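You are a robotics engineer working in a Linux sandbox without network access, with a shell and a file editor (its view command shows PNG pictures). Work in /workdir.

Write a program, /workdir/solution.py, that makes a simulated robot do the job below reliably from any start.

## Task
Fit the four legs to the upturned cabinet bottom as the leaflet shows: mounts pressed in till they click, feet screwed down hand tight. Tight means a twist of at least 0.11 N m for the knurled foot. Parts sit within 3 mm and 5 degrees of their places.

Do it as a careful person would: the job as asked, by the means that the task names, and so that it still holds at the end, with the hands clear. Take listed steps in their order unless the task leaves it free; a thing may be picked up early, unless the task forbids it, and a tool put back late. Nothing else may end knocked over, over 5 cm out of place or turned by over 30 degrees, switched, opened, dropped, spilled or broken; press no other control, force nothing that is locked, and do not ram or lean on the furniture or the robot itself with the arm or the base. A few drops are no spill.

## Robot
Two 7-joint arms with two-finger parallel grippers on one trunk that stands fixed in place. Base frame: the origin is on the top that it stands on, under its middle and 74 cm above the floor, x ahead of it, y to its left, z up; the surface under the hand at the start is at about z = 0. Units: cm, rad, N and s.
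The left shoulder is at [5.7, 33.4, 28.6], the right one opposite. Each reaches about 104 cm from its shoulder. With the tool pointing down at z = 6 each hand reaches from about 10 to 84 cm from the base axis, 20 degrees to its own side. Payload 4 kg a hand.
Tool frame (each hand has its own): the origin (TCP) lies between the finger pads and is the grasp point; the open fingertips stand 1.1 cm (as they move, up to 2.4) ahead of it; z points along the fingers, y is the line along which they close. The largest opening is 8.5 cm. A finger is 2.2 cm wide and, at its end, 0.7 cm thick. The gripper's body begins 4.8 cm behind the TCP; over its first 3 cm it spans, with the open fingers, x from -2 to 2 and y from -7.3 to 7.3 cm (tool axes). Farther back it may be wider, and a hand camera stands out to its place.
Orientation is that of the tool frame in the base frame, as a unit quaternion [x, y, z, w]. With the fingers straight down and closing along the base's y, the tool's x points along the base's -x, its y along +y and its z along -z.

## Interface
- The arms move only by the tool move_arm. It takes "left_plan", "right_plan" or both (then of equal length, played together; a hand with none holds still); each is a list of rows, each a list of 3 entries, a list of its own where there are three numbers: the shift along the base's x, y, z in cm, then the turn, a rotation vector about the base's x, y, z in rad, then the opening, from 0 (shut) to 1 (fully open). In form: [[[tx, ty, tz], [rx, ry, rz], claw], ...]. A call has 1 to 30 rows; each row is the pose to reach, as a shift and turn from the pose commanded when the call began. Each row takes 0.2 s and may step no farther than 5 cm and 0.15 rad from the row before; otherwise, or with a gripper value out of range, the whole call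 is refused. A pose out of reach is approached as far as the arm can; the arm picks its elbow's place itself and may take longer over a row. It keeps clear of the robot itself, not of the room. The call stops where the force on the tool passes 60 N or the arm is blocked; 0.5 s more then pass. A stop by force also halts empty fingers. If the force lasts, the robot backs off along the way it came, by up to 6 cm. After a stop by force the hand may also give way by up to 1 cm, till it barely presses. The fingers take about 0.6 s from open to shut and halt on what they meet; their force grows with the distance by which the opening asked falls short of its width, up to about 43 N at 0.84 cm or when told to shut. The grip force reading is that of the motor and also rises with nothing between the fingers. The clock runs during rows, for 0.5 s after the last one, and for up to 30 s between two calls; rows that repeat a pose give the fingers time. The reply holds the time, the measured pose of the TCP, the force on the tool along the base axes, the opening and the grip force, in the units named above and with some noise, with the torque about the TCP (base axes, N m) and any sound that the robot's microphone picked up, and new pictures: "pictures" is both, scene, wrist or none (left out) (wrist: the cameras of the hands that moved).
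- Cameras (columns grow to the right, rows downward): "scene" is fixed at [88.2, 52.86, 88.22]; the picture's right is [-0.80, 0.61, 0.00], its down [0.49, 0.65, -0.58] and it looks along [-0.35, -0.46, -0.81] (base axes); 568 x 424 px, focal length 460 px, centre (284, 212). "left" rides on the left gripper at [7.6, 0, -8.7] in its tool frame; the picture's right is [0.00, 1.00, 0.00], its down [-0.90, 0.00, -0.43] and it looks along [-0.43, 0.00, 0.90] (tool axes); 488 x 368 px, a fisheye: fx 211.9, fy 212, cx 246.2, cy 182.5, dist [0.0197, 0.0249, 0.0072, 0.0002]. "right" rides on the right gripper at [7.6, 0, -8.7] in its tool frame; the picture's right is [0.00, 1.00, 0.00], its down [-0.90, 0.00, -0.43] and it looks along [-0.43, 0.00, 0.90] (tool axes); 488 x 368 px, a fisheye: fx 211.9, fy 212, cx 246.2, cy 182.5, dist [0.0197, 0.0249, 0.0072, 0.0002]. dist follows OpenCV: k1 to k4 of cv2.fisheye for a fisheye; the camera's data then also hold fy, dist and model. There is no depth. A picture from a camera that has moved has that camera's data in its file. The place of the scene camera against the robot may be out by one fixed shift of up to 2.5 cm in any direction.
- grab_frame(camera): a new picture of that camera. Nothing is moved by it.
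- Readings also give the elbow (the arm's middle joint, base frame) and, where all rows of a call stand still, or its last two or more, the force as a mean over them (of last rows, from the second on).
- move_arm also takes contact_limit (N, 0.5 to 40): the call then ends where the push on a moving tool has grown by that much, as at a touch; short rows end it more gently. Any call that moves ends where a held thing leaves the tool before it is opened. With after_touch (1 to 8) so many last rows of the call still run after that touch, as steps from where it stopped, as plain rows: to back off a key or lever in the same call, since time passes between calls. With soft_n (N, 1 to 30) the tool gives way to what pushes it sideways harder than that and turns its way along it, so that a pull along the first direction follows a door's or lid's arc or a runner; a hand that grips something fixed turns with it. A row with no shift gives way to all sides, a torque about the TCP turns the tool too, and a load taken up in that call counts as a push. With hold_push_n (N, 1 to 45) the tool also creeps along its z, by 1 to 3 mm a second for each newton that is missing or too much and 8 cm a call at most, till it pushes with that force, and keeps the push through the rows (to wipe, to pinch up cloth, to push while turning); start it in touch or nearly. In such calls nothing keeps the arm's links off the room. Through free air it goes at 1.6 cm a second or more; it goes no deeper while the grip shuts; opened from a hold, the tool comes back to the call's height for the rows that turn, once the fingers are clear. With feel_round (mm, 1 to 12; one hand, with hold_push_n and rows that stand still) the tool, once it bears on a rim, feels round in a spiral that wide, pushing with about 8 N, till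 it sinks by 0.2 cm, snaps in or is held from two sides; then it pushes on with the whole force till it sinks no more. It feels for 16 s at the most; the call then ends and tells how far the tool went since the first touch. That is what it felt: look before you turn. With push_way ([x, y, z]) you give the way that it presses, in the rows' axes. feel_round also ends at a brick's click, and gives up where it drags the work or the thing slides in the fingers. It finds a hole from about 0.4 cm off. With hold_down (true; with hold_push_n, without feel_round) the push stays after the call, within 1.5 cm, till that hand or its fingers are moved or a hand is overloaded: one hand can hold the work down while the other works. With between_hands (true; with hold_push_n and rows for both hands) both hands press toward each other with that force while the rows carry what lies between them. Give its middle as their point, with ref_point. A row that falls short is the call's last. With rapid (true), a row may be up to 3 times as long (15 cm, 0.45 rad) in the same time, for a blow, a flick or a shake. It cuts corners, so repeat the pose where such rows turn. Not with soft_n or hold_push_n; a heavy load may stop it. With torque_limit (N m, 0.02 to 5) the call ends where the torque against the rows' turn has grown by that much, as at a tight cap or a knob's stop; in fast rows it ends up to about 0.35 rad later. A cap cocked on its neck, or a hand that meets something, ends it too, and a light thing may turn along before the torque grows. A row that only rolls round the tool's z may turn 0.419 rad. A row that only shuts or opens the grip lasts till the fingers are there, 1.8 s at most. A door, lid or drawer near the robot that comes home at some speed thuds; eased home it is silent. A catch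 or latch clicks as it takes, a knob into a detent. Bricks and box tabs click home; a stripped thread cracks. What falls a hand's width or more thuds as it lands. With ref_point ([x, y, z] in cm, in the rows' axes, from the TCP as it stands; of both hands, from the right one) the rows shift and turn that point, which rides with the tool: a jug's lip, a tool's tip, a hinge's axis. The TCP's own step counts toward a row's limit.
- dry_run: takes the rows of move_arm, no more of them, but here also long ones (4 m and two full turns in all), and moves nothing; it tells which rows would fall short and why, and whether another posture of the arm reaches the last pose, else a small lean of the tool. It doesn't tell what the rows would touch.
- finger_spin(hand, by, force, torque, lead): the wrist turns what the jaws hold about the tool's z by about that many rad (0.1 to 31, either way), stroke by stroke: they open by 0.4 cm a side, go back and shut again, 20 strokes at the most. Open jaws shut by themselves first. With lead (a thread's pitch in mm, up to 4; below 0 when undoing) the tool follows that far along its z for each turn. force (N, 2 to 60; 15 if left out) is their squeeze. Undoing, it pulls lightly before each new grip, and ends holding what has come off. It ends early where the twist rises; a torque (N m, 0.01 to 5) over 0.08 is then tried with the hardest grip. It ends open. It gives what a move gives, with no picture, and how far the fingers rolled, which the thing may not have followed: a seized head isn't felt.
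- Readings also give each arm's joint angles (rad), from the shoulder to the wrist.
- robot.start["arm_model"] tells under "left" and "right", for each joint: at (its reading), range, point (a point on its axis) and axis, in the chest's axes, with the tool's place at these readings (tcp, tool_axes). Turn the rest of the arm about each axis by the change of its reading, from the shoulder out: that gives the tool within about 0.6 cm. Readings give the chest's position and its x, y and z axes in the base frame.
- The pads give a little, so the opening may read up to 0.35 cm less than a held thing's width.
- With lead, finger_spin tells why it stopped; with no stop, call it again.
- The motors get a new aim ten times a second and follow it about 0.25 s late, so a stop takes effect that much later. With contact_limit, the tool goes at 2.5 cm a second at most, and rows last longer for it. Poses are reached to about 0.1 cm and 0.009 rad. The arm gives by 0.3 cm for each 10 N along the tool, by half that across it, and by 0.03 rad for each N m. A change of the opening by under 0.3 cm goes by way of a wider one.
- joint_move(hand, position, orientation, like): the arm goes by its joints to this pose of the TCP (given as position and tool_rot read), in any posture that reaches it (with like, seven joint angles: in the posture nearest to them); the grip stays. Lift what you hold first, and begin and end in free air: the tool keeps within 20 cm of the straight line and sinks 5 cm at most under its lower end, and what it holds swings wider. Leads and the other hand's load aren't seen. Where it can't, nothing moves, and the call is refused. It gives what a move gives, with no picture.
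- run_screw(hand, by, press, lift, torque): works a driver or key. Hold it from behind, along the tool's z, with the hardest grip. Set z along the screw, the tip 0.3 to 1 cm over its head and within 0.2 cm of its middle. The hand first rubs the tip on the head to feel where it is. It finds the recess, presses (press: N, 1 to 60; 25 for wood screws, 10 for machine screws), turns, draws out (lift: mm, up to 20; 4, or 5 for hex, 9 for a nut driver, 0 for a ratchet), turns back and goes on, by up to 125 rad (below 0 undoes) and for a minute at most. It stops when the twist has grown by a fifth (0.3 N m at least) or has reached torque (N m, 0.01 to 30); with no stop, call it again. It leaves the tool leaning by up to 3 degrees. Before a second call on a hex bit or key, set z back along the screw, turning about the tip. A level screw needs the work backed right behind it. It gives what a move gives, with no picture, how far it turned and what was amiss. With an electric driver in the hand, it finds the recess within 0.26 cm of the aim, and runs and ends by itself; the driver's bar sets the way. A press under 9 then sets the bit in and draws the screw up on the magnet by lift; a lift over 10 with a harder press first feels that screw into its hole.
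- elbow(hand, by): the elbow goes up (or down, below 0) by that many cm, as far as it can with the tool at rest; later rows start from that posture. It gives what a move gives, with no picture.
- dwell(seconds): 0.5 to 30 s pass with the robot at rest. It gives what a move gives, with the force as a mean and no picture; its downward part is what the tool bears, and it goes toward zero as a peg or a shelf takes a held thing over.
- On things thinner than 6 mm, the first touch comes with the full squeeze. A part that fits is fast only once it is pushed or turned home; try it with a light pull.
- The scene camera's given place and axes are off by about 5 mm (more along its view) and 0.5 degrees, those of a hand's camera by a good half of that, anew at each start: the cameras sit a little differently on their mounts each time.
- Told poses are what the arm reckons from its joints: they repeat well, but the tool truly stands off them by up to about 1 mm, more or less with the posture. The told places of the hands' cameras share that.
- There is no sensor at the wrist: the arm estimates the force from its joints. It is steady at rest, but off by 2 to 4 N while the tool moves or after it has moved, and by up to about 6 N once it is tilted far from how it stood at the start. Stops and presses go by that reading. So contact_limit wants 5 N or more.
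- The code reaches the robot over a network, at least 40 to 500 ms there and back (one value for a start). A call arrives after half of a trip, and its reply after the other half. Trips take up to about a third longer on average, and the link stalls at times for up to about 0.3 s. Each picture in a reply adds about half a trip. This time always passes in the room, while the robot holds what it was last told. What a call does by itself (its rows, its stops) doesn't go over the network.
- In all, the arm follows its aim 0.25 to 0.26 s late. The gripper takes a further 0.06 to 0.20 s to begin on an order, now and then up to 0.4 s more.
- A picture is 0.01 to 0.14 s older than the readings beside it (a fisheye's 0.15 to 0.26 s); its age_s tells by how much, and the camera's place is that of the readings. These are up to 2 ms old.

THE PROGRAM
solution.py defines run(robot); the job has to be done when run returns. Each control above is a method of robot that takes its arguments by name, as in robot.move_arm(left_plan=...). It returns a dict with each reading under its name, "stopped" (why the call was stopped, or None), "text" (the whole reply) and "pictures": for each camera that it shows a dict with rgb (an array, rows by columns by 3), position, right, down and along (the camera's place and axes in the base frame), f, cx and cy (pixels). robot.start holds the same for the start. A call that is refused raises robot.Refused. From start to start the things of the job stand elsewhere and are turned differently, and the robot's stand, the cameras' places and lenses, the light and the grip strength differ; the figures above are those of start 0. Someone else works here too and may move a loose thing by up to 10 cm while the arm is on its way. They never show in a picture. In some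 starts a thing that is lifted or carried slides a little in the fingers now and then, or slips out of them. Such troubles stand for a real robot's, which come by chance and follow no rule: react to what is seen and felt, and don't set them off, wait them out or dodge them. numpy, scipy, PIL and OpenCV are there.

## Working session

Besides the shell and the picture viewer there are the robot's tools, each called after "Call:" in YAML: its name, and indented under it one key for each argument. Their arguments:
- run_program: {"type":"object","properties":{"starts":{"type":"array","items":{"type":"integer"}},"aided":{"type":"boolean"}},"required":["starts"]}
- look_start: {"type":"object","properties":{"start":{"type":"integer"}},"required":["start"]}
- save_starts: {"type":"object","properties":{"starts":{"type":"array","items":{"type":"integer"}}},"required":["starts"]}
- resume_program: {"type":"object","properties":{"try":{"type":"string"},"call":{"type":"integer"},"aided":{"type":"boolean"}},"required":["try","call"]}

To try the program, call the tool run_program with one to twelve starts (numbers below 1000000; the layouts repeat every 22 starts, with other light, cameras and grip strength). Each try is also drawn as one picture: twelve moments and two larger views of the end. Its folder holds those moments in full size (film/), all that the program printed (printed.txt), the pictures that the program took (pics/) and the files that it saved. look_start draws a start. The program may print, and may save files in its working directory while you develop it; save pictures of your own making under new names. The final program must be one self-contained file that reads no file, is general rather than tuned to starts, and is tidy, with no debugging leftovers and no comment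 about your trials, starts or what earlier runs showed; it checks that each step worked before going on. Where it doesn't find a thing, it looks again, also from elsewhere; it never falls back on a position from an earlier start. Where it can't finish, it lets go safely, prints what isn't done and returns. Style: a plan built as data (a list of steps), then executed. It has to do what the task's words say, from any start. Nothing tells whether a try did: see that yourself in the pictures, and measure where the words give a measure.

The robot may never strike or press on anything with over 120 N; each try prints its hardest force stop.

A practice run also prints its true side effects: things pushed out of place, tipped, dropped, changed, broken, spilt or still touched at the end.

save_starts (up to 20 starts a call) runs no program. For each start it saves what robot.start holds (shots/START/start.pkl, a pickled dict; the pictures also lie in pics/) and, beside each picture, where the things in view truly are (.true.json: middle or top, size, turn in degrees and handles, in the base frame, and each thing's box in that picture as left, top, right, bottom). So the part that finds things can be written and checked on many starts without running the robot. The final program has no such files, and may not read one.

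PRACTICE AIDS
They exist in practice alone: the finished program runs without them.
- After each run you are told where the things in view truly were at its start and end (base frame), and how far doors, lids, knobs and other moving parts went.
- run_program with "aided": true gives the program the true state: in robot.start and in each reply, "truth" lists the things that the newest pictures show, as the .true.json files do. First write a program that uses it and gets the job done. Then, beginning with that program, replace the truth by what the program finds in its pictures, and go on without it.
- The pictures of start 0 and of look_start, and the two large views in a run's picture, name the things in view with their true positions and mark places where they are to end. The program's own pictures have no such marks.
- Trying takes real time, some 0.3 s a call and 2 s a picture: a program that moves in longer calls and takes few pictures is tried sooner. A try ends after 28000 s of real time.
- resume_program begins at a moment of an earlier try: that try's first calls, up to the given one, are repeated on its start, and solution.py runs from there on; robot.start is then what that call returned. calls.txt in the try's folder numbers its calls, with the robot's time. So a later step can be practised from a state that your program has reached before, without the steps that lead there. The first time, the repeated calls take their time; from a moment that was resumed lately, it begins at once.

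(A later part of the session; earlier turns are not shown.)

Call:
run_program:
  starts: [232,112,400,401,402,403,404,405,406,407,408,409]
  aided: true

```text
start 232: the program ran to its end; ended at 1915 s after 771 calls; force stops 0; side effects: none; picture: runs/030_start232/film.png
truly, at the start (base frame, cm): cabinet leg middle [63.2, 31.8, 5.2], turned -51.0 degrees; cabinet leg middle [43.1, 35.7, 5.2], turned -20.0 degrees; cabinet leg middle [37.6, 30.6, 5.2], turned 103.0 degrees; cabinet leg middle [69.3, 16.4, 5.2], turned 99.0 degrees; leg mount middle [31.5, -37.6, 2.0], turned 96.0 degrees; leg mount middle [70.2, -44.4, 2.4], turned 53.0 degrees; leg mount middle [73.5, -33.2, 2.4], turned 84.0 degrees; leg mount middle [54.4, -32.0, 3.1], turned 106.0 degrees; knurled foot middle [45.7, -39.1, 2.9], turned -162.0 degrees; knurled foot middle [60.3, -45.7, 2.9], turned 16.0 degrees; knurled foot middle [35.0, 22.1, 2.0], turned 8.0 degrees; knurled foot middle [53.3, 31.2, 2.9], turned 90.0 degrees; cabinet bottom panel middle [53.0, -7.0, 1.8], turned 90.0 degrees; leg job board middle [53.5, -7.0, 1.9], turned 90.0 degrees; leg leaflet middle [22.2, -6.2, 13.3], turned 92.0 degrees
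truly, at the end (base frame, cm): cabinet leg middle [62.2, 4.2, 7.5], turned -92.0 degrees; cabinet leg middle [43.8, 4.2, 7.5], turned -92.0 degrees; cabinet leg middle [43.8, -18.2, 7.5], turned -2.0 degrees; cabinet leg middle [62.2, -18.2, 7.5], turned -93.0 degrees; leg mount middle [43.8, -18.2, 3.5], turned 90.0 degrees; leg mount middle [43.8, 4.2, 3.5], turned 90.0 degrees; leg mount middle [62.2, 4.2, 3.5], turned 90.0 degrees; leg mount middle [62.2, -18.2, 3.5], turned 90.0 degrees; knurled foot middle [62.2, -18.2, 11.1], turned -144.0 degrees; knurled foot middle [43.8, -18.2, 11.1], turned 59.0 degrees; knurled foot middle [43.8, 4.2, 11.1], turned -83.0 degrees; knurled foot middle [62.2, 4.2, 11.1], turned 70.0 degrees; crew t-shirt middle [41.9, -66.7, 4.6], its own corners (two of the hem, then the upper outer ends) [[28.6, -67.1, 0.6], [42.7, -65.2, 0.5], [32.4, -76.9, 0.8], [33.9, -61.2, 0.5]], the middle of its top edge [55.2, -69.9, 1.3], 14% lying open; washing tray middle [28.0, -68.5, 2.5], turned 90.0 degrees; crew t-shirt middle [14.1, -70.3, 4.6], its own corners (two of the hem, then the upper outer ends) [[27.3, -70.0, 0.6], [13.3, -71.8, 0.5], [23.6, -60.1, 0.8], [22.1, -75.9, 0.5]], the middle of its top edge [0.8, -67.1, 1.3], 14% lying open
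Foot 1 is down and bore a twist of 0.19 N m.
Foot 2 is down and bore a twist of 0.18 N m.
Foot 3 is down and bore a twist of 0.20 N m.
screw on foot 4: the foot slipped out of the left hand
Foot 4 is down and bore a twist of 0.18 N m.
All four legs are fitted.

start 112: the program ran to its end; ended at 1940 s after 854 calls; force stops 0; side effects: none; picture: runs/030_start112/film.png
truly, at the start (base frame, cm): cabinet leg middle [68.9, 19.8, 5.2], turned -109.0 degrees; cabinet leg middle [68.5, 34.6, 5.2], turned 92.0 degrees; cabinet leg middle [28.4, 31.8, 1.6], turned 80.0 degrees; cabinet leg middle [42.5, 39.3, 5.2], turned 150.0 degrees; leg mount middle [71.3, -11.0, 2.0], turned -89.0 degrees; leg mount middle [66.2, -36.7, 3.1], turned -54.0 degrees; leg mount middle [50.9, -27.0, 3.1], turned 180.0 degrees; leg mount middle [48.8, -35.8, 3.1], turned -70.0 degrees; knurled foot middle [40.5, -27.0, 3.1], turned 90.0 degrees; knurled foot middle [37.1, -36.6, 3.0], turned -152.0 degrees; knurled foot middle [58.6, 31.7, 2.9], turned -83.0 degrees; knurled foot middle [46.8, 28.0, 3.0], turned 33.0 degrees; leg leaflet middle [24.7, -3.7, 13.3], turned 90.0 degrees; cabinet bottom panel middle [53.0, -2.0, 1.8], turned 90.0 degrees; leg job board middle [53.5, -2.0, 1.9], turned 90.0 degrees
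truly, at the end (base frame, cm): cabinet leg middle [62.0, -13.2, 7.5], turned -93.0 degrees; cabinet leg middle [62.1, 9.2, 7.5], turned 88.0 degrees; cabinet leg middle [43.6, -13.1, 7.5], turned 88.0 degrees; cabinet leg middle [43.7, 9.3, 7.5], turned 88.0 degrees; leg mount middle [62.0, -13.2, 3.5], turned -90.0 degrees; leg mount middle [43.7, 9.3, 3.5], turned -90.0 degrees; leg mount middle [62.1, 9.2, 3.5], turned 90.0 degrees; leg mount middle [43.6, -13.1, 3.5], turned -90.0 degrees; knurled foot middle [62.0, -13.2, 11.1], turned 131.0 degrees; knurled foot middle [43.6, -13.1, 11.1], turned -102.0 degrees; knurled foot middle [43.7, 9.3, 11.1], turned 179.0 degrees; knurled foot middle [62.1, 9.2, 11.1], turned 65.0 degrees; crew t-shirt middle [41.9, -61.7, 4.6], its own corners (two of the hem, then the upper outer ends) [[28.6, -62.1, 0.6], [42.7, -60.2, 0.5], [32.4, -71.9, 0.8], [33.9, -56.2, 0.5]], the middle of its top edge [55.2, -64.9, 1.3], 14% lying open; washing tray middle [28.0, -63.5, 2.5], turned 90.0 degrees; crew t-shirt middle [14.1, -65.3, 4.6], its own corners (two of the hem, then the upper outer ends) [[27.3, -65.0, 0.6], [13.3, -66.8, 0.5], [23.6, -55.1, 0.8], [22.1, -70.9, 0.5]], the middle of its top edge [0.8, -62.1, 1.3], 14% lying open
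press in mount 4: the mount slipped out of the right hand
Foot 1 is down and bore a twist of 0.18 N m.
screw on foot 2: the foot is no longer where it was
Foot 2 is down and bore a twist of 0.20 N m.
Foot 3 is down and bore a twist of 0.22 N m.
Foot 4 is down and bore a twist of 0.18 N m.
All four legs are fitted.

start 400: the program ran to its end; ended at 1636 s after 701 calls; force stops 0; side effects: none; picture: runs/030_start400/film.png
truly, at the start (base frame, cm): cabinet leg middle [43.2, 30.7, 5.2], turned -106.0 degrees; cabinet leg middle [68.1, 36.3, 5.2], turned -40.0 degrees; cabinet leg middle [72.3, 29.0, 4.3], turned -41.0 degrees; cabinet leg middle [51.4, 32.4, 5.2], turned 65.0 degrees; leg mount middle [73.0, -7.7, 2.0], turned -72.0 degrees; leg mount middle [62.7, -31.5, 3.1], turned -180.0 degrees; leg mount middle [31.6, -35.5, 2.0], turned -93.0 degrees; leg mount middle [64.7, -41.1, 2.4], turned -118.0 degrees; knurled foot middle [51.0, -34.3, 2.9], turned -53.0 degrees; knurled foot middle [33.1, -24.9, 2.0], turned 4.0 degrees; knurled foot middle [34.4, 30.2, 2.0], turned -157.0 degrees; knurled foot middle [67.6, 43.4, 2.9], turned -96.0 degrees; leg leaflet middle [24.1, 1.0, 13.3], turned 88.0 degrees; cabinet bottom panel middle [53.0, 3.0, 1.8], turned 90.0 degrees; leg job board middle [53.5, 3.0, 1.9], turned 90.0 degrees
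truly, at the end (base frame, cm): cabinet leg middle [43.8, -8.2, 7.5], turned 178.0 degrees; cabinet leg middle [43.8, 14.2, 7.5], turned -93.0 degrees; cabinet leg middle [62.2, -8.2, 7.5], turned -92.0 degrees; cabinet leg middle [62.2, 14.2, 7.5], turned -2.0 degrees; leg mount middle [62.2, -8.2, 3.5], turned -90.0 degrees; leg mount middle [62.2, 14.2, 3.5], turned 90.0 degrees; leg mount middle [43.8, -8.2, 3.5], turned -89.0 degrees; leg mount middle [43.8, 14.2, 3.5], turned -90.0 degrees; knurled foot middle [62.2, -8.2, 11.1], turned 1.0 degrees; knurled foot middle [43.8, -8.2, 11.1], turned 78.0 degrees; knurled foot middle [43.8, 14.2, 11.1], turned -166.0 degrees; knurled foot middle [62.2, 14.2, 11.1], turned -107.0 degrees; crew t-shirt middle [41.9, -56.7, 4.6], its own corners (two of the hem, then the upper outer ends) [[28.6, -57.1, 0.6], [42.7, -55.2, 0.5], [32.4, -66.9, 0.8], [33.9, -51.2, 0.5]], the middle of its top edge [55.2, -59.9, 1.3], 14% lying open; washing tray middle [28.0, -58.5, 2.5], turned 90.0 degrees; crew t-shirt middle [14.1, -60.3, 4.6], its own corners (two of the hem, then the upper outer ends) [[27.4, -59.9, 0.6], [13.3, -61.8, 0.5], [23.6, -50.1, 0.8], [22.1, -65.8, 0.5]], the middle of its top edge [0.8, -57.1, 1.3], 14% lying open
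Foot 1 is down and bore a twist of 0.16 N m.
Foot 2 is down and bore a twist of 0.18 N m.
Foot 3 is down and bore a twist of 0.19 N m.
screw on foot 4: the foot slipped out of the left hand
Foot 4 is down and bore a twist of 0.22 N m.
All four legs are fitted.

start 401: the program ran to its end; ended at 1542 s after 636 calls; force stops 0; side effects: none; picture: runs/030_start401/film.png
truly, at the start (base frame, cm): cabinet leg middle [52.9, 30.7, 5.2], turned 73.0 degrees; cabinet leg middle [31.4, 24.9, 4.3], turned 166.0 degrees; cabinet leg middle [72.1, 29.4, 4.3], turned -9.0 degrees; cabinet leg middle [69.1, 23.0, 5.2], turned -8.0 degrees; leg mount middle [71.9, -12.2, 2.0], turned 88.0 degrees; leg mount middle [68.8, -43.4, 2.7], turned 145.0 degrees; leg mount middle [50.9, -32.0, 3.1], turned 180.0 degrees; leg mount middle [49.4, -48.8, 2.9], turned 9.0 degrees; knurled foot middle [31.7, -46.1, 2.0], turned -53.0 degrees; knurled foot middle [30.9, -33.1, 2.0], turned -145.0 degrees; knurled foot middle [41.6, 23.9, 3.0], turned -129.0 degrees; knurled foot middle [55.8, 21.9, 2.9], turned -113.0 degrees; leg leaflet middle [23.7, -4.7, 13.3], turned 89.0 degrees; cabinet bottom panel middle [53.0, -7.0, 1.8], turned 90.0 degrees; leg job board middle [53.5, -7.0, 1.9], turned 90.0 degrees
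truly, at the end (base frame, cm): cabinet leg middle [43.8, 4.2, 7.5], turned 87.0 degrees; cabinet leg middle [43.8, -18.2, 7.5], turned 87.0 degrees; cabinet leg middle [62.2, 4.2, 7.5], turned -3.0 degrees; cabinet leg middle [62.2, -18.2, 7.5], turned -92.0 degrees; leg mount middle [62.2, -18.2, 3.5], turned 90.0 degrees; leg mount middle [43.8, 4.2, 3.5], turned -90.0 degrees; leg mount middle [62.2, 4.2, 3.5], turned 89.0 degrees; leg mount middle [43.8, -18.2, 3.5], turned -90.0 degrees; knurled foot middle [43.8, -18.2, 11.1], turned -15.0 degrees; knurled foot middle [62.2, -18.2, 11.1], turned -81.0 degrees; knurled foot middle [43.8, 4.2, 11.1], turned 122.0 degrees; knurled foot middle [62.2, 4.2, 11.1], turned -117.0 degrees; crew t-shirt middle [41.9, -66.7, 4.6], its own corners (two of the hem, then the upper outer ends) [[28.6, -67.1, 0.6], [42.7, -65.2, 0.5], [32.4, -76.9, 0.8], [33.9, -61.2, 0.5]], the middle of its top edge [55.2, -69.9, 1.3], 14% lying open; washing tray middle [28.0, -68.5, 2.5], turned 90.0 degrees; crew t-shirt middle [14.1, -70.3, 4.6], its own corners (two of the hem, then the upper outer ends) [[27.3, -70.0, 0.6], [13.3, -71.8, 0.5], [23.6, -60.1, 0.8], [22.1, -75.9, 0.5]], the middle of its top edge [0.8, -67.1, 1.3], 14% lying open
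Foot 1 is down and bore a twist of 0.18 N m.
Foot 2 is down and bore a twist of 0.18 N m.
Foot 3 is down and bore a twist of 0.17 N m.
Foot 4 is down and bore a twist of 0.17 N m.
All four legs are fitted.

start 402: the program ran to its end; ended at 1573 s after 660 calls; force stops 0; side effects: none; picture: runs/030_start402/film.png
truly, at the start (base frame, cm): cabinet leg middle [69.4, 39.5, 5.2], turned -18.0 degrees; cabinet leg middle [69.0, 28.5, 5.2], turned 70.0 degrees; cabinet leg middle [39.5, 44.7, 5.2], turned -132.0 degrees; cabinet leg middle [52.9, 42.8, 5.2], turned 76.0 degrees; leg mount middle [71.5, -21.0, 2.4], turned 69.0 degrees; leg mount middle [68.0, -36.5, 2.8], turned 57.0 degrees; leg mount middle [56.4, -22.3, 3.1], turned 85.0 degrees; leg mount middle [50.9, -31.5, 3.1], turned 180.0 degrees; knurled foot middle [32.2, -26.1, 2.0], turned -99.0 degrees; knurled foot middle [37.5, -37.8, 2.9], turned 177.0 degrees; knurled foot middle [48.4, 30.8, 3.0], turned -161.0 degrees; knurled foot middle [34.9, 28.8, 1.9], turned -176.0 degrees; leg leaflet middle [20.8, 1.3, 13.3], turned 85.0 degrees; cabinet bottom panel middle [53.0, 3.0, 1.8], turned 90.0 degrees; leg job board middle [53.5, 3.0, 1.9], turned 90.0 degrees
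truly, at the end (base frame, cm): cabinet leg middle [62.2, 14.2, 7.5], turned -92.0 degrees; cabinet leg middle [62.2, -8.2, 7.5], turned 88.0 degrees; cabinet leg middle [43.8, 14.2, 7.5], turned 178.0 degrees; cabinet leg middle [43.8, -8.2, 7.5], turned -2.0 degrees; leg mount middle [62.2, 14.2, 3.5], turned 90.0 degrees; leg mount middle [43.8, 14.2, 3.5], turned 90.0 degrees; leg mount middle [62.2, -8.2, 3.5], turned 90.0 degrees; leg mount middle [43.8, -8.2, 3.5], turned 90.0 degrees; knurled foot middle [62.2, -8.2, 11.1], turned -103.0 degrees; knurled foot middle [43.8, -8.2, 11.1], turned -162.0 degrees; knurled foot middle [62.2, 14.2, 11.1], turned -88.0 degrees; knurled foot middle [43.8, 14.2, 11.1], turned 60.0 degrees; crew t-shirt middle [41.9, -56.7, 4.6], its own corners (two of the hem, then the upper outer ends) [[28.6, -57.1, 0.6], [42.7, -55.2, 0.5], [32.4, -66.9, 0.8], [33.9, -51.2, 0.5]], the middle of its top edge [55.2, -59.9, 1.3], 14% lying open; washing tray middle [28.0, -58.5, 2.5], turned 90.0 degrees; crew t-shirt middle [14.1, -60.3, 4.6], its own corners (two of the hem, then the upper outer ends) [[27.3, -60.0, 0.6], [13.3, -61.8, 0.5], [23.6, -50.1, 0.8], [22.1, -65.9, 0.5]], the middle of its top edge [0.8, -57.1, 1.3], 14% lying open
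Foot 1 is down and bore a twist of 0.19 N m.
Foot 2 is down and bore a twist of 0.16 N m.
Foot 3 is down and bore a twist of 0.16 N m.
Foot 4 is down and bore a twist of 0.15 N m.
All four legs are fitted.

start 403: the program ran to its end; ended at 1820 s after 713 calls; force stops 0; side effects: none; picture: runs/030_start403/film.png
truly, at the start (base frame, cm): cabinet leg middle [58.4, 45.2, 5.2], turned 85.0 degrees; cabinet leg middle [64.4, 31.7, 5.2], turned -96.0 degrees; cabinet leg middle [73.5, 19.3, 4.3], turned 173.0 degrees; cabinet leg middle [39.7, 44.7, 5.2], turned -37.0 degrees; leg mount middle [65.9, -23.4, 3.1], turned 13.0 degrees; leg mount middle [67.9, -36.0, 2.9], turned 26.0 degrees; leg mount middle [49.7, -25.1, 2.8], turned -178.0 degrees; leg mount middle [50.9, -31.5, 3.1], turned 180.0 degrees; knurled foot middle [35.2, -23.3, 2.0], turned -74.0 degrees; knurled foot middle [38.6, -36.8, 2.9], turned -153.0 degrees; knurled foot middle [37.2, 30.9, 2.9], turned -51.0 degrees; knurled foot middle [68.7, 44.4, 2.9], turned 86.0 degrees; leg leaflet middle [23.9, 3.6, 13.3], turned 92.0 degrees; cabinet bottom panel middle [53.0, 3.0, 1.8], turned 90.0 degrees; leg job board middle [53.5, 3.0, 1.9], turned 90.0 degrees
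truly, at the end (base frame, cm): cabinet leg middle [43.8, 14.2, 7.5], turned 88.0 degrees; cabinet leg middle [62.2, 14.2, 7.5], turned -92.0 degrees; cabinet leg middle [62.2, -8.2, 7.5], turned 178.0 degrees; cabinet leg middle [43.8, -8.2, 7.5], turned -92.0 degrees; leg mount middle [62.2, -8.2, 3.5], turned -90.0 degrees; leg mount middle [43.8, 14.2, 3.5], turned 90.0 degrees; leg mount middle [62.2, 14.2, 3.5], turned -90.0 degrees; leg mount middle [43.8, -8.2, 3.5], turned 90.0 degrees; knurled foot middle [62.2, -8.2, 11.1], turned -48.0 degrees; knurled foot middle [43.8, -8.2, 11.1], turned -173.0 degrees; knurled foot middle [62.2, 14.2, 11.1], turned -64.0 degrees; knurled foot middle [43.8, 14.2, 11.1], turned 42.0 degrees; crew t-shirt middle [41.9, -56.7, 4.6], its own corners (two of the hem, then the upper outer ends) [[28.6, -57.1, 0.6], [42.7, -55.2, 0.5], [32.4, -66.9, 0.8], [33.9, -51.2, 0.5]], the middle of its top edge [55.2, -59.9, 1.3], 14% lying open; washing tray middle [28.0, -58.5, 2.5], turned 90.0 degrees; crew t-shirt middle [14.1, -60.3, 4.6], its own corners (two of the hem, then the upper outer ends) [[27.3, -60.0, 0.6], [13.3, -61.8, 0.5], [23.6, -50.1, 0.8], [22.1, -65.9, 0.5]], the middle of its top edge [0.8, -57.1, 1.3], 14% lying open
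press in mount 3: the mount slipped out of the right hand
Foot 1 is down and bore a twist of 0.20 N m.
Foot 2 is down and bore a twist of 0.19 N m.
Foot 3 is down and bore a twist of 0.16 N m.
Foot 4 is down and bore a twist of 0.20 N m.
All four legs are fitted.

start 404: the program ran to its end; ended at 1699 s after 681 calls; force stops 0; side effects: none; picture: runs/030_start404/film.png
truly, at the start (base frame, cm): cabinet leg middle [50.4, 26.3, 5.2], turned -75.0 degrees; cabinet leg middle [70.2, 21.4, 5.2], turned 9.0 degrees; cabinet leg middle [73.9, 36.0, 4.3], turned -13.0 degrees; cabinet leg middle [51.4, 39.2, 5.2], turned -92.0 degrees; leg mount middle [65.8, -23.3, 3.1], turned 31.0 degrees; leg mount middle [62.7, -31.5, 3.1], turned 180.0 degrees; leg mount middle [52.8, -39.3, 2.9], turned 0.0 degrees; leg mount middle [33.8, -33.0, 1.9], turned -66.0 degrees; knurled foot middle [44.5, -29.3, 3.0], turned 94.0 degrees; knurled foot middle [32.9, -23.5, 2.0], turned -175.0 degrees; knurled foot middle [72.1, 7.3, 2.0], turned 75.0 degrees; knurled foot middle [62.0, 40.2, 2.9], turned -33.0 degrees; cabinet bottom panel middle [53.0, 3.0, 1.8], turned 90.0 degrees; leg leaflet middle [23.9, 2.8, 13.3], turned 89.0 degrees; leg job board middle [53.5, 3.0, 1.9], turned 90.0 degrees
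truly, at the end (base frame, cm): cabinet leg middle [62.2, 14.2, 7.5], turned -92.0 degrees; cabinet leg middle [62.1, -8.2, 7.5], turned -2.0 degrees; cabinet leg middle [43.8, 14.2, 7.5], turned -93.0 degrees; cabinet leg middle [43.7, -8.2, 7.5], turned 178.0 degrees; leg mount middle [62.1, -8.2, 3.5], turned 90.0 degrees; leg mount middle [62.2, 14.2, 3.5], turned 90.0 degrees; leg mount middle [43.8, 14.2, 3.5], turned -90.0 degrees; leg mount middle [43.7, -8.2, 3.5], turned -90.0 degrees; knurled foot middle [43.8, 14.2, 11.1], turned 138.0 degrees; knurled foot middle [43.7, -8.2, 11.1], turned -89.0 degrees; knurled foot middle [62.1, -8.2, 11.1], turned 62.0 degrees; knurled foot middle [62.2, 14.2, 11.1], turned -64.0 degrees; crew t-shirt middle [41.9, -56.7, 4.6], its own corners (two of the hem, then the upper outer ends) [[28.6, -57.1, 0.6], [42.7, -55.2, 0.5], [32.4, -66.9, 0.8], [33.9, -51.2, 0.5]], the middle of its top edge [55.2, -59.9, 1.3], 14% lying open; washing tray middle [28.0, -58.5, 2.5], turned 90.0 degrees; crew t-shirt middle [14.1, -60.3, 4.6], its own corners (two of the hem, then the upper outer ends) [[27.3, -60.0, 0.6], [13.3, -61.8, 0.5], [23.6, -50.1, 0.8], [22.1, -65.9, 0.5]], the middle of its top edge [0.8, -57.1, 1.3], 14% lying open
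Foot 1 is down and bore a twist of 0.15 N m.
Foot 2 is down and bore a twist of 0.17 N m.
Foot 3 is down and bore a twist of 0.17 N m.
Foot 4 is down and bore a twist of 0.20 N m.
All four legs are fitted.

start 405: the simulator could not run this start; take another

start 406: the program ran to its end; ended at 2095 s after 836 calls; force stops 0; side effects: none; picture: runs/030_start406/film.png
truly, at the start (base frame, cm): cabinet leg middle [63.3, 30.8, 5.2], turned -98.0 degrees; cabinet leg middle [68.9, 34.0, 5.2], turned -145.0 degrees; cabinet leg middle [56.6, 31.7, 5.2], turned 93.0 degrees; cabinet leg middle [44.2, 45.5, 5.2], turned 106.0 degrees; leg mount middle [71.9, -15.7, 2.0], turned 95.0 degrees; leg mount middle [69.8, -27.5, 2.9], turned 80.0 degrees; leg mount middle [52.3, -18.3, 2.8], turned -174.0 degrees; leg mount middle [45.4, -36.5, 2.9], turned 21.0 degrees; knurled foot middle [34.2, -30.0, 2.0], turned 91.0 degrees; knurled foot middle [61.1, -35.7, 2.9], turned 93.0 degrees; knurled foot middle [60.2, 40.4, 2.9], turned -151.0 degrees; knurled foot middle [46.0, 32.0, 2.9], turned 3.0 degrees; cabinet bottom panel middle [53.0, 3.0, 1.8], turned 90.0 degrees; leg job board middle [53.5, 3.0, 1.9], turned 90.0 degrees; leg leaflet middle [21.0, -2.6, 13.3], turned 87.0 degrees
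truly, at the end (base frame, cm): cabinet leg middle [62.2, -8.2, 7.5], turned 178.0 degrees; cabinet leg middle [43.8, -8.2, 7.5], turned 178.0 degrees; cabinet leg middle [62.2, 14.2, 7.5], turned 88.0 degrees; cabinet leg middle [43.8, 14.2, 7.5], turned 89.0 degrees; leg mount middle [62.2, -8.2, 3.5], turned 90.0 degrees; leg mount middle [43.8, 14.2, 3.5], turned 90.0 degrees; leg mount middle [62.2, 14.2, 3.5], turned 90.0 degrees; leg mount middle [43.8, -8.2, 3.5], turned 90.0 degrees; knurled foot middle [43.8, -8.2, 11.1], turned 118.0 degrees; knurled foot middle [62.2, -8.2, 11.1], turned 108.0 degrees; knurled foot middle [43.8, 14.2, 11.1], turned 160.0 degrees; knurled foot middle [62.2, 14.2, 11.1], turned 53.0 degrees; crew t-shirt middle [41.9, -56.7, 4.6], its own corners (two of the hem, then the upper outer ends) [[28.6, -57.1, 0.6], [42.7, -55.2, 0.5], [32.4, -66.9, 0.8], [33.9, -51.2, 0.5]], the middle of its top edge [55.2, -59.9, 1.3], 14% lying open; washing tray middle [28.0, -58.5, 2.5], turned 90.0 degrees; crew t-shirt middle [14.1, -60.3, 4.6], its own corners (two of the hem, then the upper outer ends) [[27.3, -60.0, 0.6], [13.3, -61.8, 0.5], [23.6, -50.1, 0.8], [22.1, -65.9, 0.5]], the middle of its top edge [0.8, -57.1, 1.3], 14% lying open
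put in leg 2: the leg slipped out of the left hand
put in leg 4: the leg slipped out of the left hand
screw on foot 1: the foot slipped out of the right hand
Foot 1 is down and bore a twist of 0.20 N m.
Foot 2 is down and bore a twist of 0.16 N m.
Foot 3 is down and bore a twist of 0.25 N m.
Foot 4 is down and bore a twist of 0.15 N m.
All four legs are fitted.

start 407: the program ran to its end; ended at 1778 s after 655 calls; force stops 0; side effects: none; picture: runs/030_start407/film.png
truly, at the start (base frame, cm): cabinet leg middle [45.8, 31.5, 5.2], turned -16.0 degrees; cabinet leg middle [59.8, 46.3, 5.2], turned 108.0 degrees; cabinet leg middle [69.7, 33.6, 5.2], turned -81.0 degrees; cabinet leg middle [58.6, 40.4, 5.2], turned 128.0 degrees; leg mount middle [67.6, -38.3, 2.9], turned -9.0 degrees; leg mount middle [63.2, -22.7, 3.1], turned -87.0 degrees; leg mount middle [50.9, -22.0, 3.1], turned 180.0 degrees; leg mount middle [71.3, -20.2, 2.4], turned 70.0 degrees; knurled foot middle [36.6, -25.9, 2.9], turned -39.0 degrees; knurled foot middle [34.5, -37.0, 2.0], turned -12.0 degrees; knurled foot middle [34.2, 30.5, 2.0], turned 42.0 degrees; knurled foot middle [45.0, 44.7, 2.9], turned -14.0 degrees; leg leaflet middle [23.1, 1.2, 13.3], turned 94.0 degrees; cabinet bottom panel middle [53.0, 3.0, 1.8], turned 90.0 degrees; leg job board middle [53.5, 3.0, 1.9], turned 90.0 degrees
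truly, at the end (base frame, cm): cabinet leg middle [62.2, 14.2, 7.5], turned -2.0 degrees; cabinet leg middle [43.8, 14.3, 7.5], turned 87.0 degrees; cabinet leg middle [62.1, -8.2, 7.5], turned -93.0 degrees; cabinet leg middle [43.7, -8.1, 7.5], turned 87.0 degrees; leg mount middle [43.8, 14.3, 3.5], turned -90.0 degrees; leg mount middle [62.1, -8.2, 3.5], turned -90.0 degrees; leg mount middle [43.7, -8.1, 3.5], turned 90.0 degrees; leg mount middle [62.2, 14.2, 3.5], turned 90.0 degrees; knurled foot middle [62.1, -8.2, 11.1], turned -79.0 degrees; knurled foot middle [43.7, -8.1, 11.1], turned 44.0 degrees; knurled foot middle [62.2, 14.2, 11.1], turned 11.0 degrees; knurled foot middle [43.8, 14.3, 11.1], turned -45.0 degrees; crew t-shirt middle [41.9, -56.7, 4.6], its own corners (two of the hem, then the upper outer ends) [[28.6, -57.1, 0.6], [42.7, -55.2, 0.5], [32.4, -66.9, 0.8], [33.9, -51.2, 0.5]], the middle of its top edge [55.2, -59.9, 1.3], 14% lying open; washing tray middle [28.0, -58.5, 2.5], turned 90.0 degrees; crew t-shirt middle [14.1, -60.3, 4.6], its own corners (two of the hem, then the upper outer ends) [[27.4, -59.9, 0.6], [13.3, -61.8, 0.5], [23.6, -50.1, 0.8], [22.1, -65.8, 0.5]], the middle of its top edge [0.8, -57.1, 1.3], 14% lying open
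Foot 1 is down and bore a twist of 0.18 N m.
Foot 2 is down and bore a twist of 0.17 N m.
Foot 3 is down and bore a twist of 0.17 N m.
Foot 4 is down and bore a twist of 0.16 N m.
All four legs are fitted.

start 408: the program ran to its end; ended at 1711 s after 711 calls; force stops 0; side effects: none; picture: runs/030_start408/film.png
truly, at the start (base frame, cm): cabinet leg middle [63.2, 31.8, 5.2], turned -51.0 degrees; cabinet leg middle [43.1, 35.7, 5.2], turned -20.0 degrees; cabinet leg middle [37.6, 30.6, 5.2], turned 103.0 degrees; cabinet leg middle [69.3, 16.4, 5.2], turned 99.0 degrees; leg mount middle [31.5, -37.6, 2.0], turned 96.0 degrees; leg mount middle [70.2, -44.4, 2.4], turned 53.0 degrees; leg mount middle [73.5, -33.2, 2.4], turned 84.0 degrees; leg mount middle [54.4, -32.0, 3.1], turned 106.0 degrees; knurled foot middle [45.7, -39.1, 2.9], turned -162.0 degrees; knurled foot middle [60.3, -45.7, 2.9], turned 16.0 degrees; knurled foot middle [35.0, 22.1, 2.0], turned 8.0 degrees; knurled foot middle [53.3, 31.2, 2.9], turned 90.0 degrees; leg leaflet middle [22.2, -6.2, 13.3], turned 92.0 degrees; cabinet bottom panel middle [53.0, -7.0, 1.8], turned 90.0 degrees; leg job board middle [53.5, -7.0, 1.9], turned 90.0 degrees
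truly, at the end (base frame, cm): cabinet leg middle [62.2, 4.2, 7.5], turned -93.0 degrees; cabinet leg middle [43.8, 4.2, 7.5], turned -92.0 degrees; cabinet leg middle [43.8, -18.2, 7.5], turned -2.0 degrees; cabinet leg middle [62.2, -18.2, 7.5], turned -93.0 degrees; leg mount middle [43.8, -18.2, 3.5], turned 90.0 degrees; leg mount middle [43.8, 4.2, 3.5], turned 90.0 degrees; leg mount middle [62.2, 4.2, 3.5], turned 89.0 degrees; leg mount middle [62.2, -18.2, 3.5], turned 90.0 degrees; knurled foot middle [62.2, -18.2, 11.1], turned -114.0 degrees; knurled foot middle [43.8, -18.2, 11.1], turned 72.0 degrees; knurled foot middle [43.8, 4.2, 11.1], turned -32.0 degrees; knurled foot middle [62.2, 4.2, 11.1], turned 96.0 degrees; crew t-shirt middle [41.9, -66.7, 4.6], its own corners (two of the hem, then the upper outer ends) [[28.6, -67.1, 0.6], [42.7, -65.2, 0.5], [32.4, -76.9, 0.8], [33.9, -61.2, 0.5]], the middle of its top edge [55.2, -69.9, 1.3], 14% lying open; washing tray middle [28.0, -68.5, 2.5], turned 90.0 degrees; crew t-shirt middle [14.1, -70.3, 4.6], its own corners (two of the hem, then the upper outer ends) [[27.4, -69.9, 0.6], [13.3, -71.8, 0.5], [23.6, -60.1, 0.8], [22.1, -75.8, 0.5]], the middle of its top edge [0.8, -67.1, 1.3], 14% lying open
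Foot 1 is down and bore a twist of 0.18 N m.
Foot 2 is down and bore a twist of 0.31 N m.
Foot 3 is down and bore a twist of 0.16 N m.
Foot 4 is down and bore a twist of 0.15 N m.
All four legs are fitted.

start 409: the program ran to its end; ended at 1888 s after 701 calls; force stops 0; side effects: none; picture: runs/030_start409/film.png
truly, at the start (base frame, cm): cabinet leg middle [44.4, 39.3, 5.2], turned 59.0 degrees; cabinet leg middle [72.3, 4.6, 4.3], turned 105.0 degrees; cabinet leg middle [69.3, 28.2, 5.2], turned 52.0 degrees; cabinet leg middle [62.9, 39.7, 5.2], turned -118.0 degrees; leg mount middle [62.7, -27.0, 3.1], turned 180.0 degrees; leg mount middle [70.3, -39.2, 2.4], turned 23.0 degrees; leg mount middle [50.9, -27.0, 3.1], turned -180.0 degrees; leg mount middle [54.6, -34.8, 3.0], turned -24.0 degrees; knurled foot middle [43.3, -43.3, 2.9], turned -60.0 degrees; knurled foot middle [30.7, -37.2, 2.0], turned -66.0 degrees; knurled foot middle [50.4, 21.4, 2.9], turned 92.0 degrees; knurled foot middle [34.6, 33.3, 1.9], turned -132.0 degrees; cabinet bottom panel middle [53.0, -2.0, 1.8], turned 90.0 degrees; leg job board middle [53.5, -2.0, 1.9], turned 90.0 degrees; leg leaflet middle [21.3, -4.2, 13.3], turned 89.0 degrees
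truly, at the end (base frame, cm): cabinet leg middle [43.8, -13.2, 7.5], turned -3.0 degrees; cabinet leg middle [62.2, -13.2, 7.5], turned -3.0 degrees; cabinet leg middle [62.2, 9.2, 7.5], turned -3.0 degrees; cabinet leg middle [43.8, 9.2, 7.5], turned 178.0 degrees; leg mount middle [62.2, -13.2, 3.5], turned 90.0 degrees; leg mount middle [43.8, 9.2, 3.5], turned 90.0 degrees; leg mount middle [62.2, 9.2, 3.5], turned 90.0 degrees; leg mount middle [43.8, -13.2, 3.5], turned -90.0 degrees; knurled foot middle [62.2, -13.2, 11.1], turned 8.0 degrees; knurled foot middle [43.8, -13.2, 11.1], turned 4.0 degrees; knurled foot middle [62.2, 9.2, 11.1], turned 66.0 degrees; knurled foot middle [43.8, 9.2, 11.1], turned -150.0 degrees; crew t-shirt middle [41.9, -61.7, 4.6], its own corners (two of the hem, then the upper outer ends) [[28.6, -62.1, 0.6], [42.7, -60.2, 0.5], [32.4, -71.9, 0.8], [33.9, -56.2, 0.5]], the middle of its top edge [55.2, -64.9, 1.3], 14% lying open; washing tray middle [28.0, -63.5, 2.5], turned 90.0 degrees; crew t-shirt middle [14.1, -65.3, 4.6], its own corners (two of the hem, then the upper outer ends) [[27.4, -64.9, 0.6], [13.3, -66.8, 0.5], [23.6, -55.1, 0.8], [22.1, -70.8, 0.5]], the middle of its top edge [0.8, -62.1, 1.3], 14% lying open
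Foot 1 is down and bore a twist of 0.23 N m.
Foot 2 is down and bore a twist of 0.22 N m.
Foot 3 is down and bore a twist of 0.23 N m.
Foot 4 is down and bore a twist of 0.16 N m.
All four legs are fitted.
```

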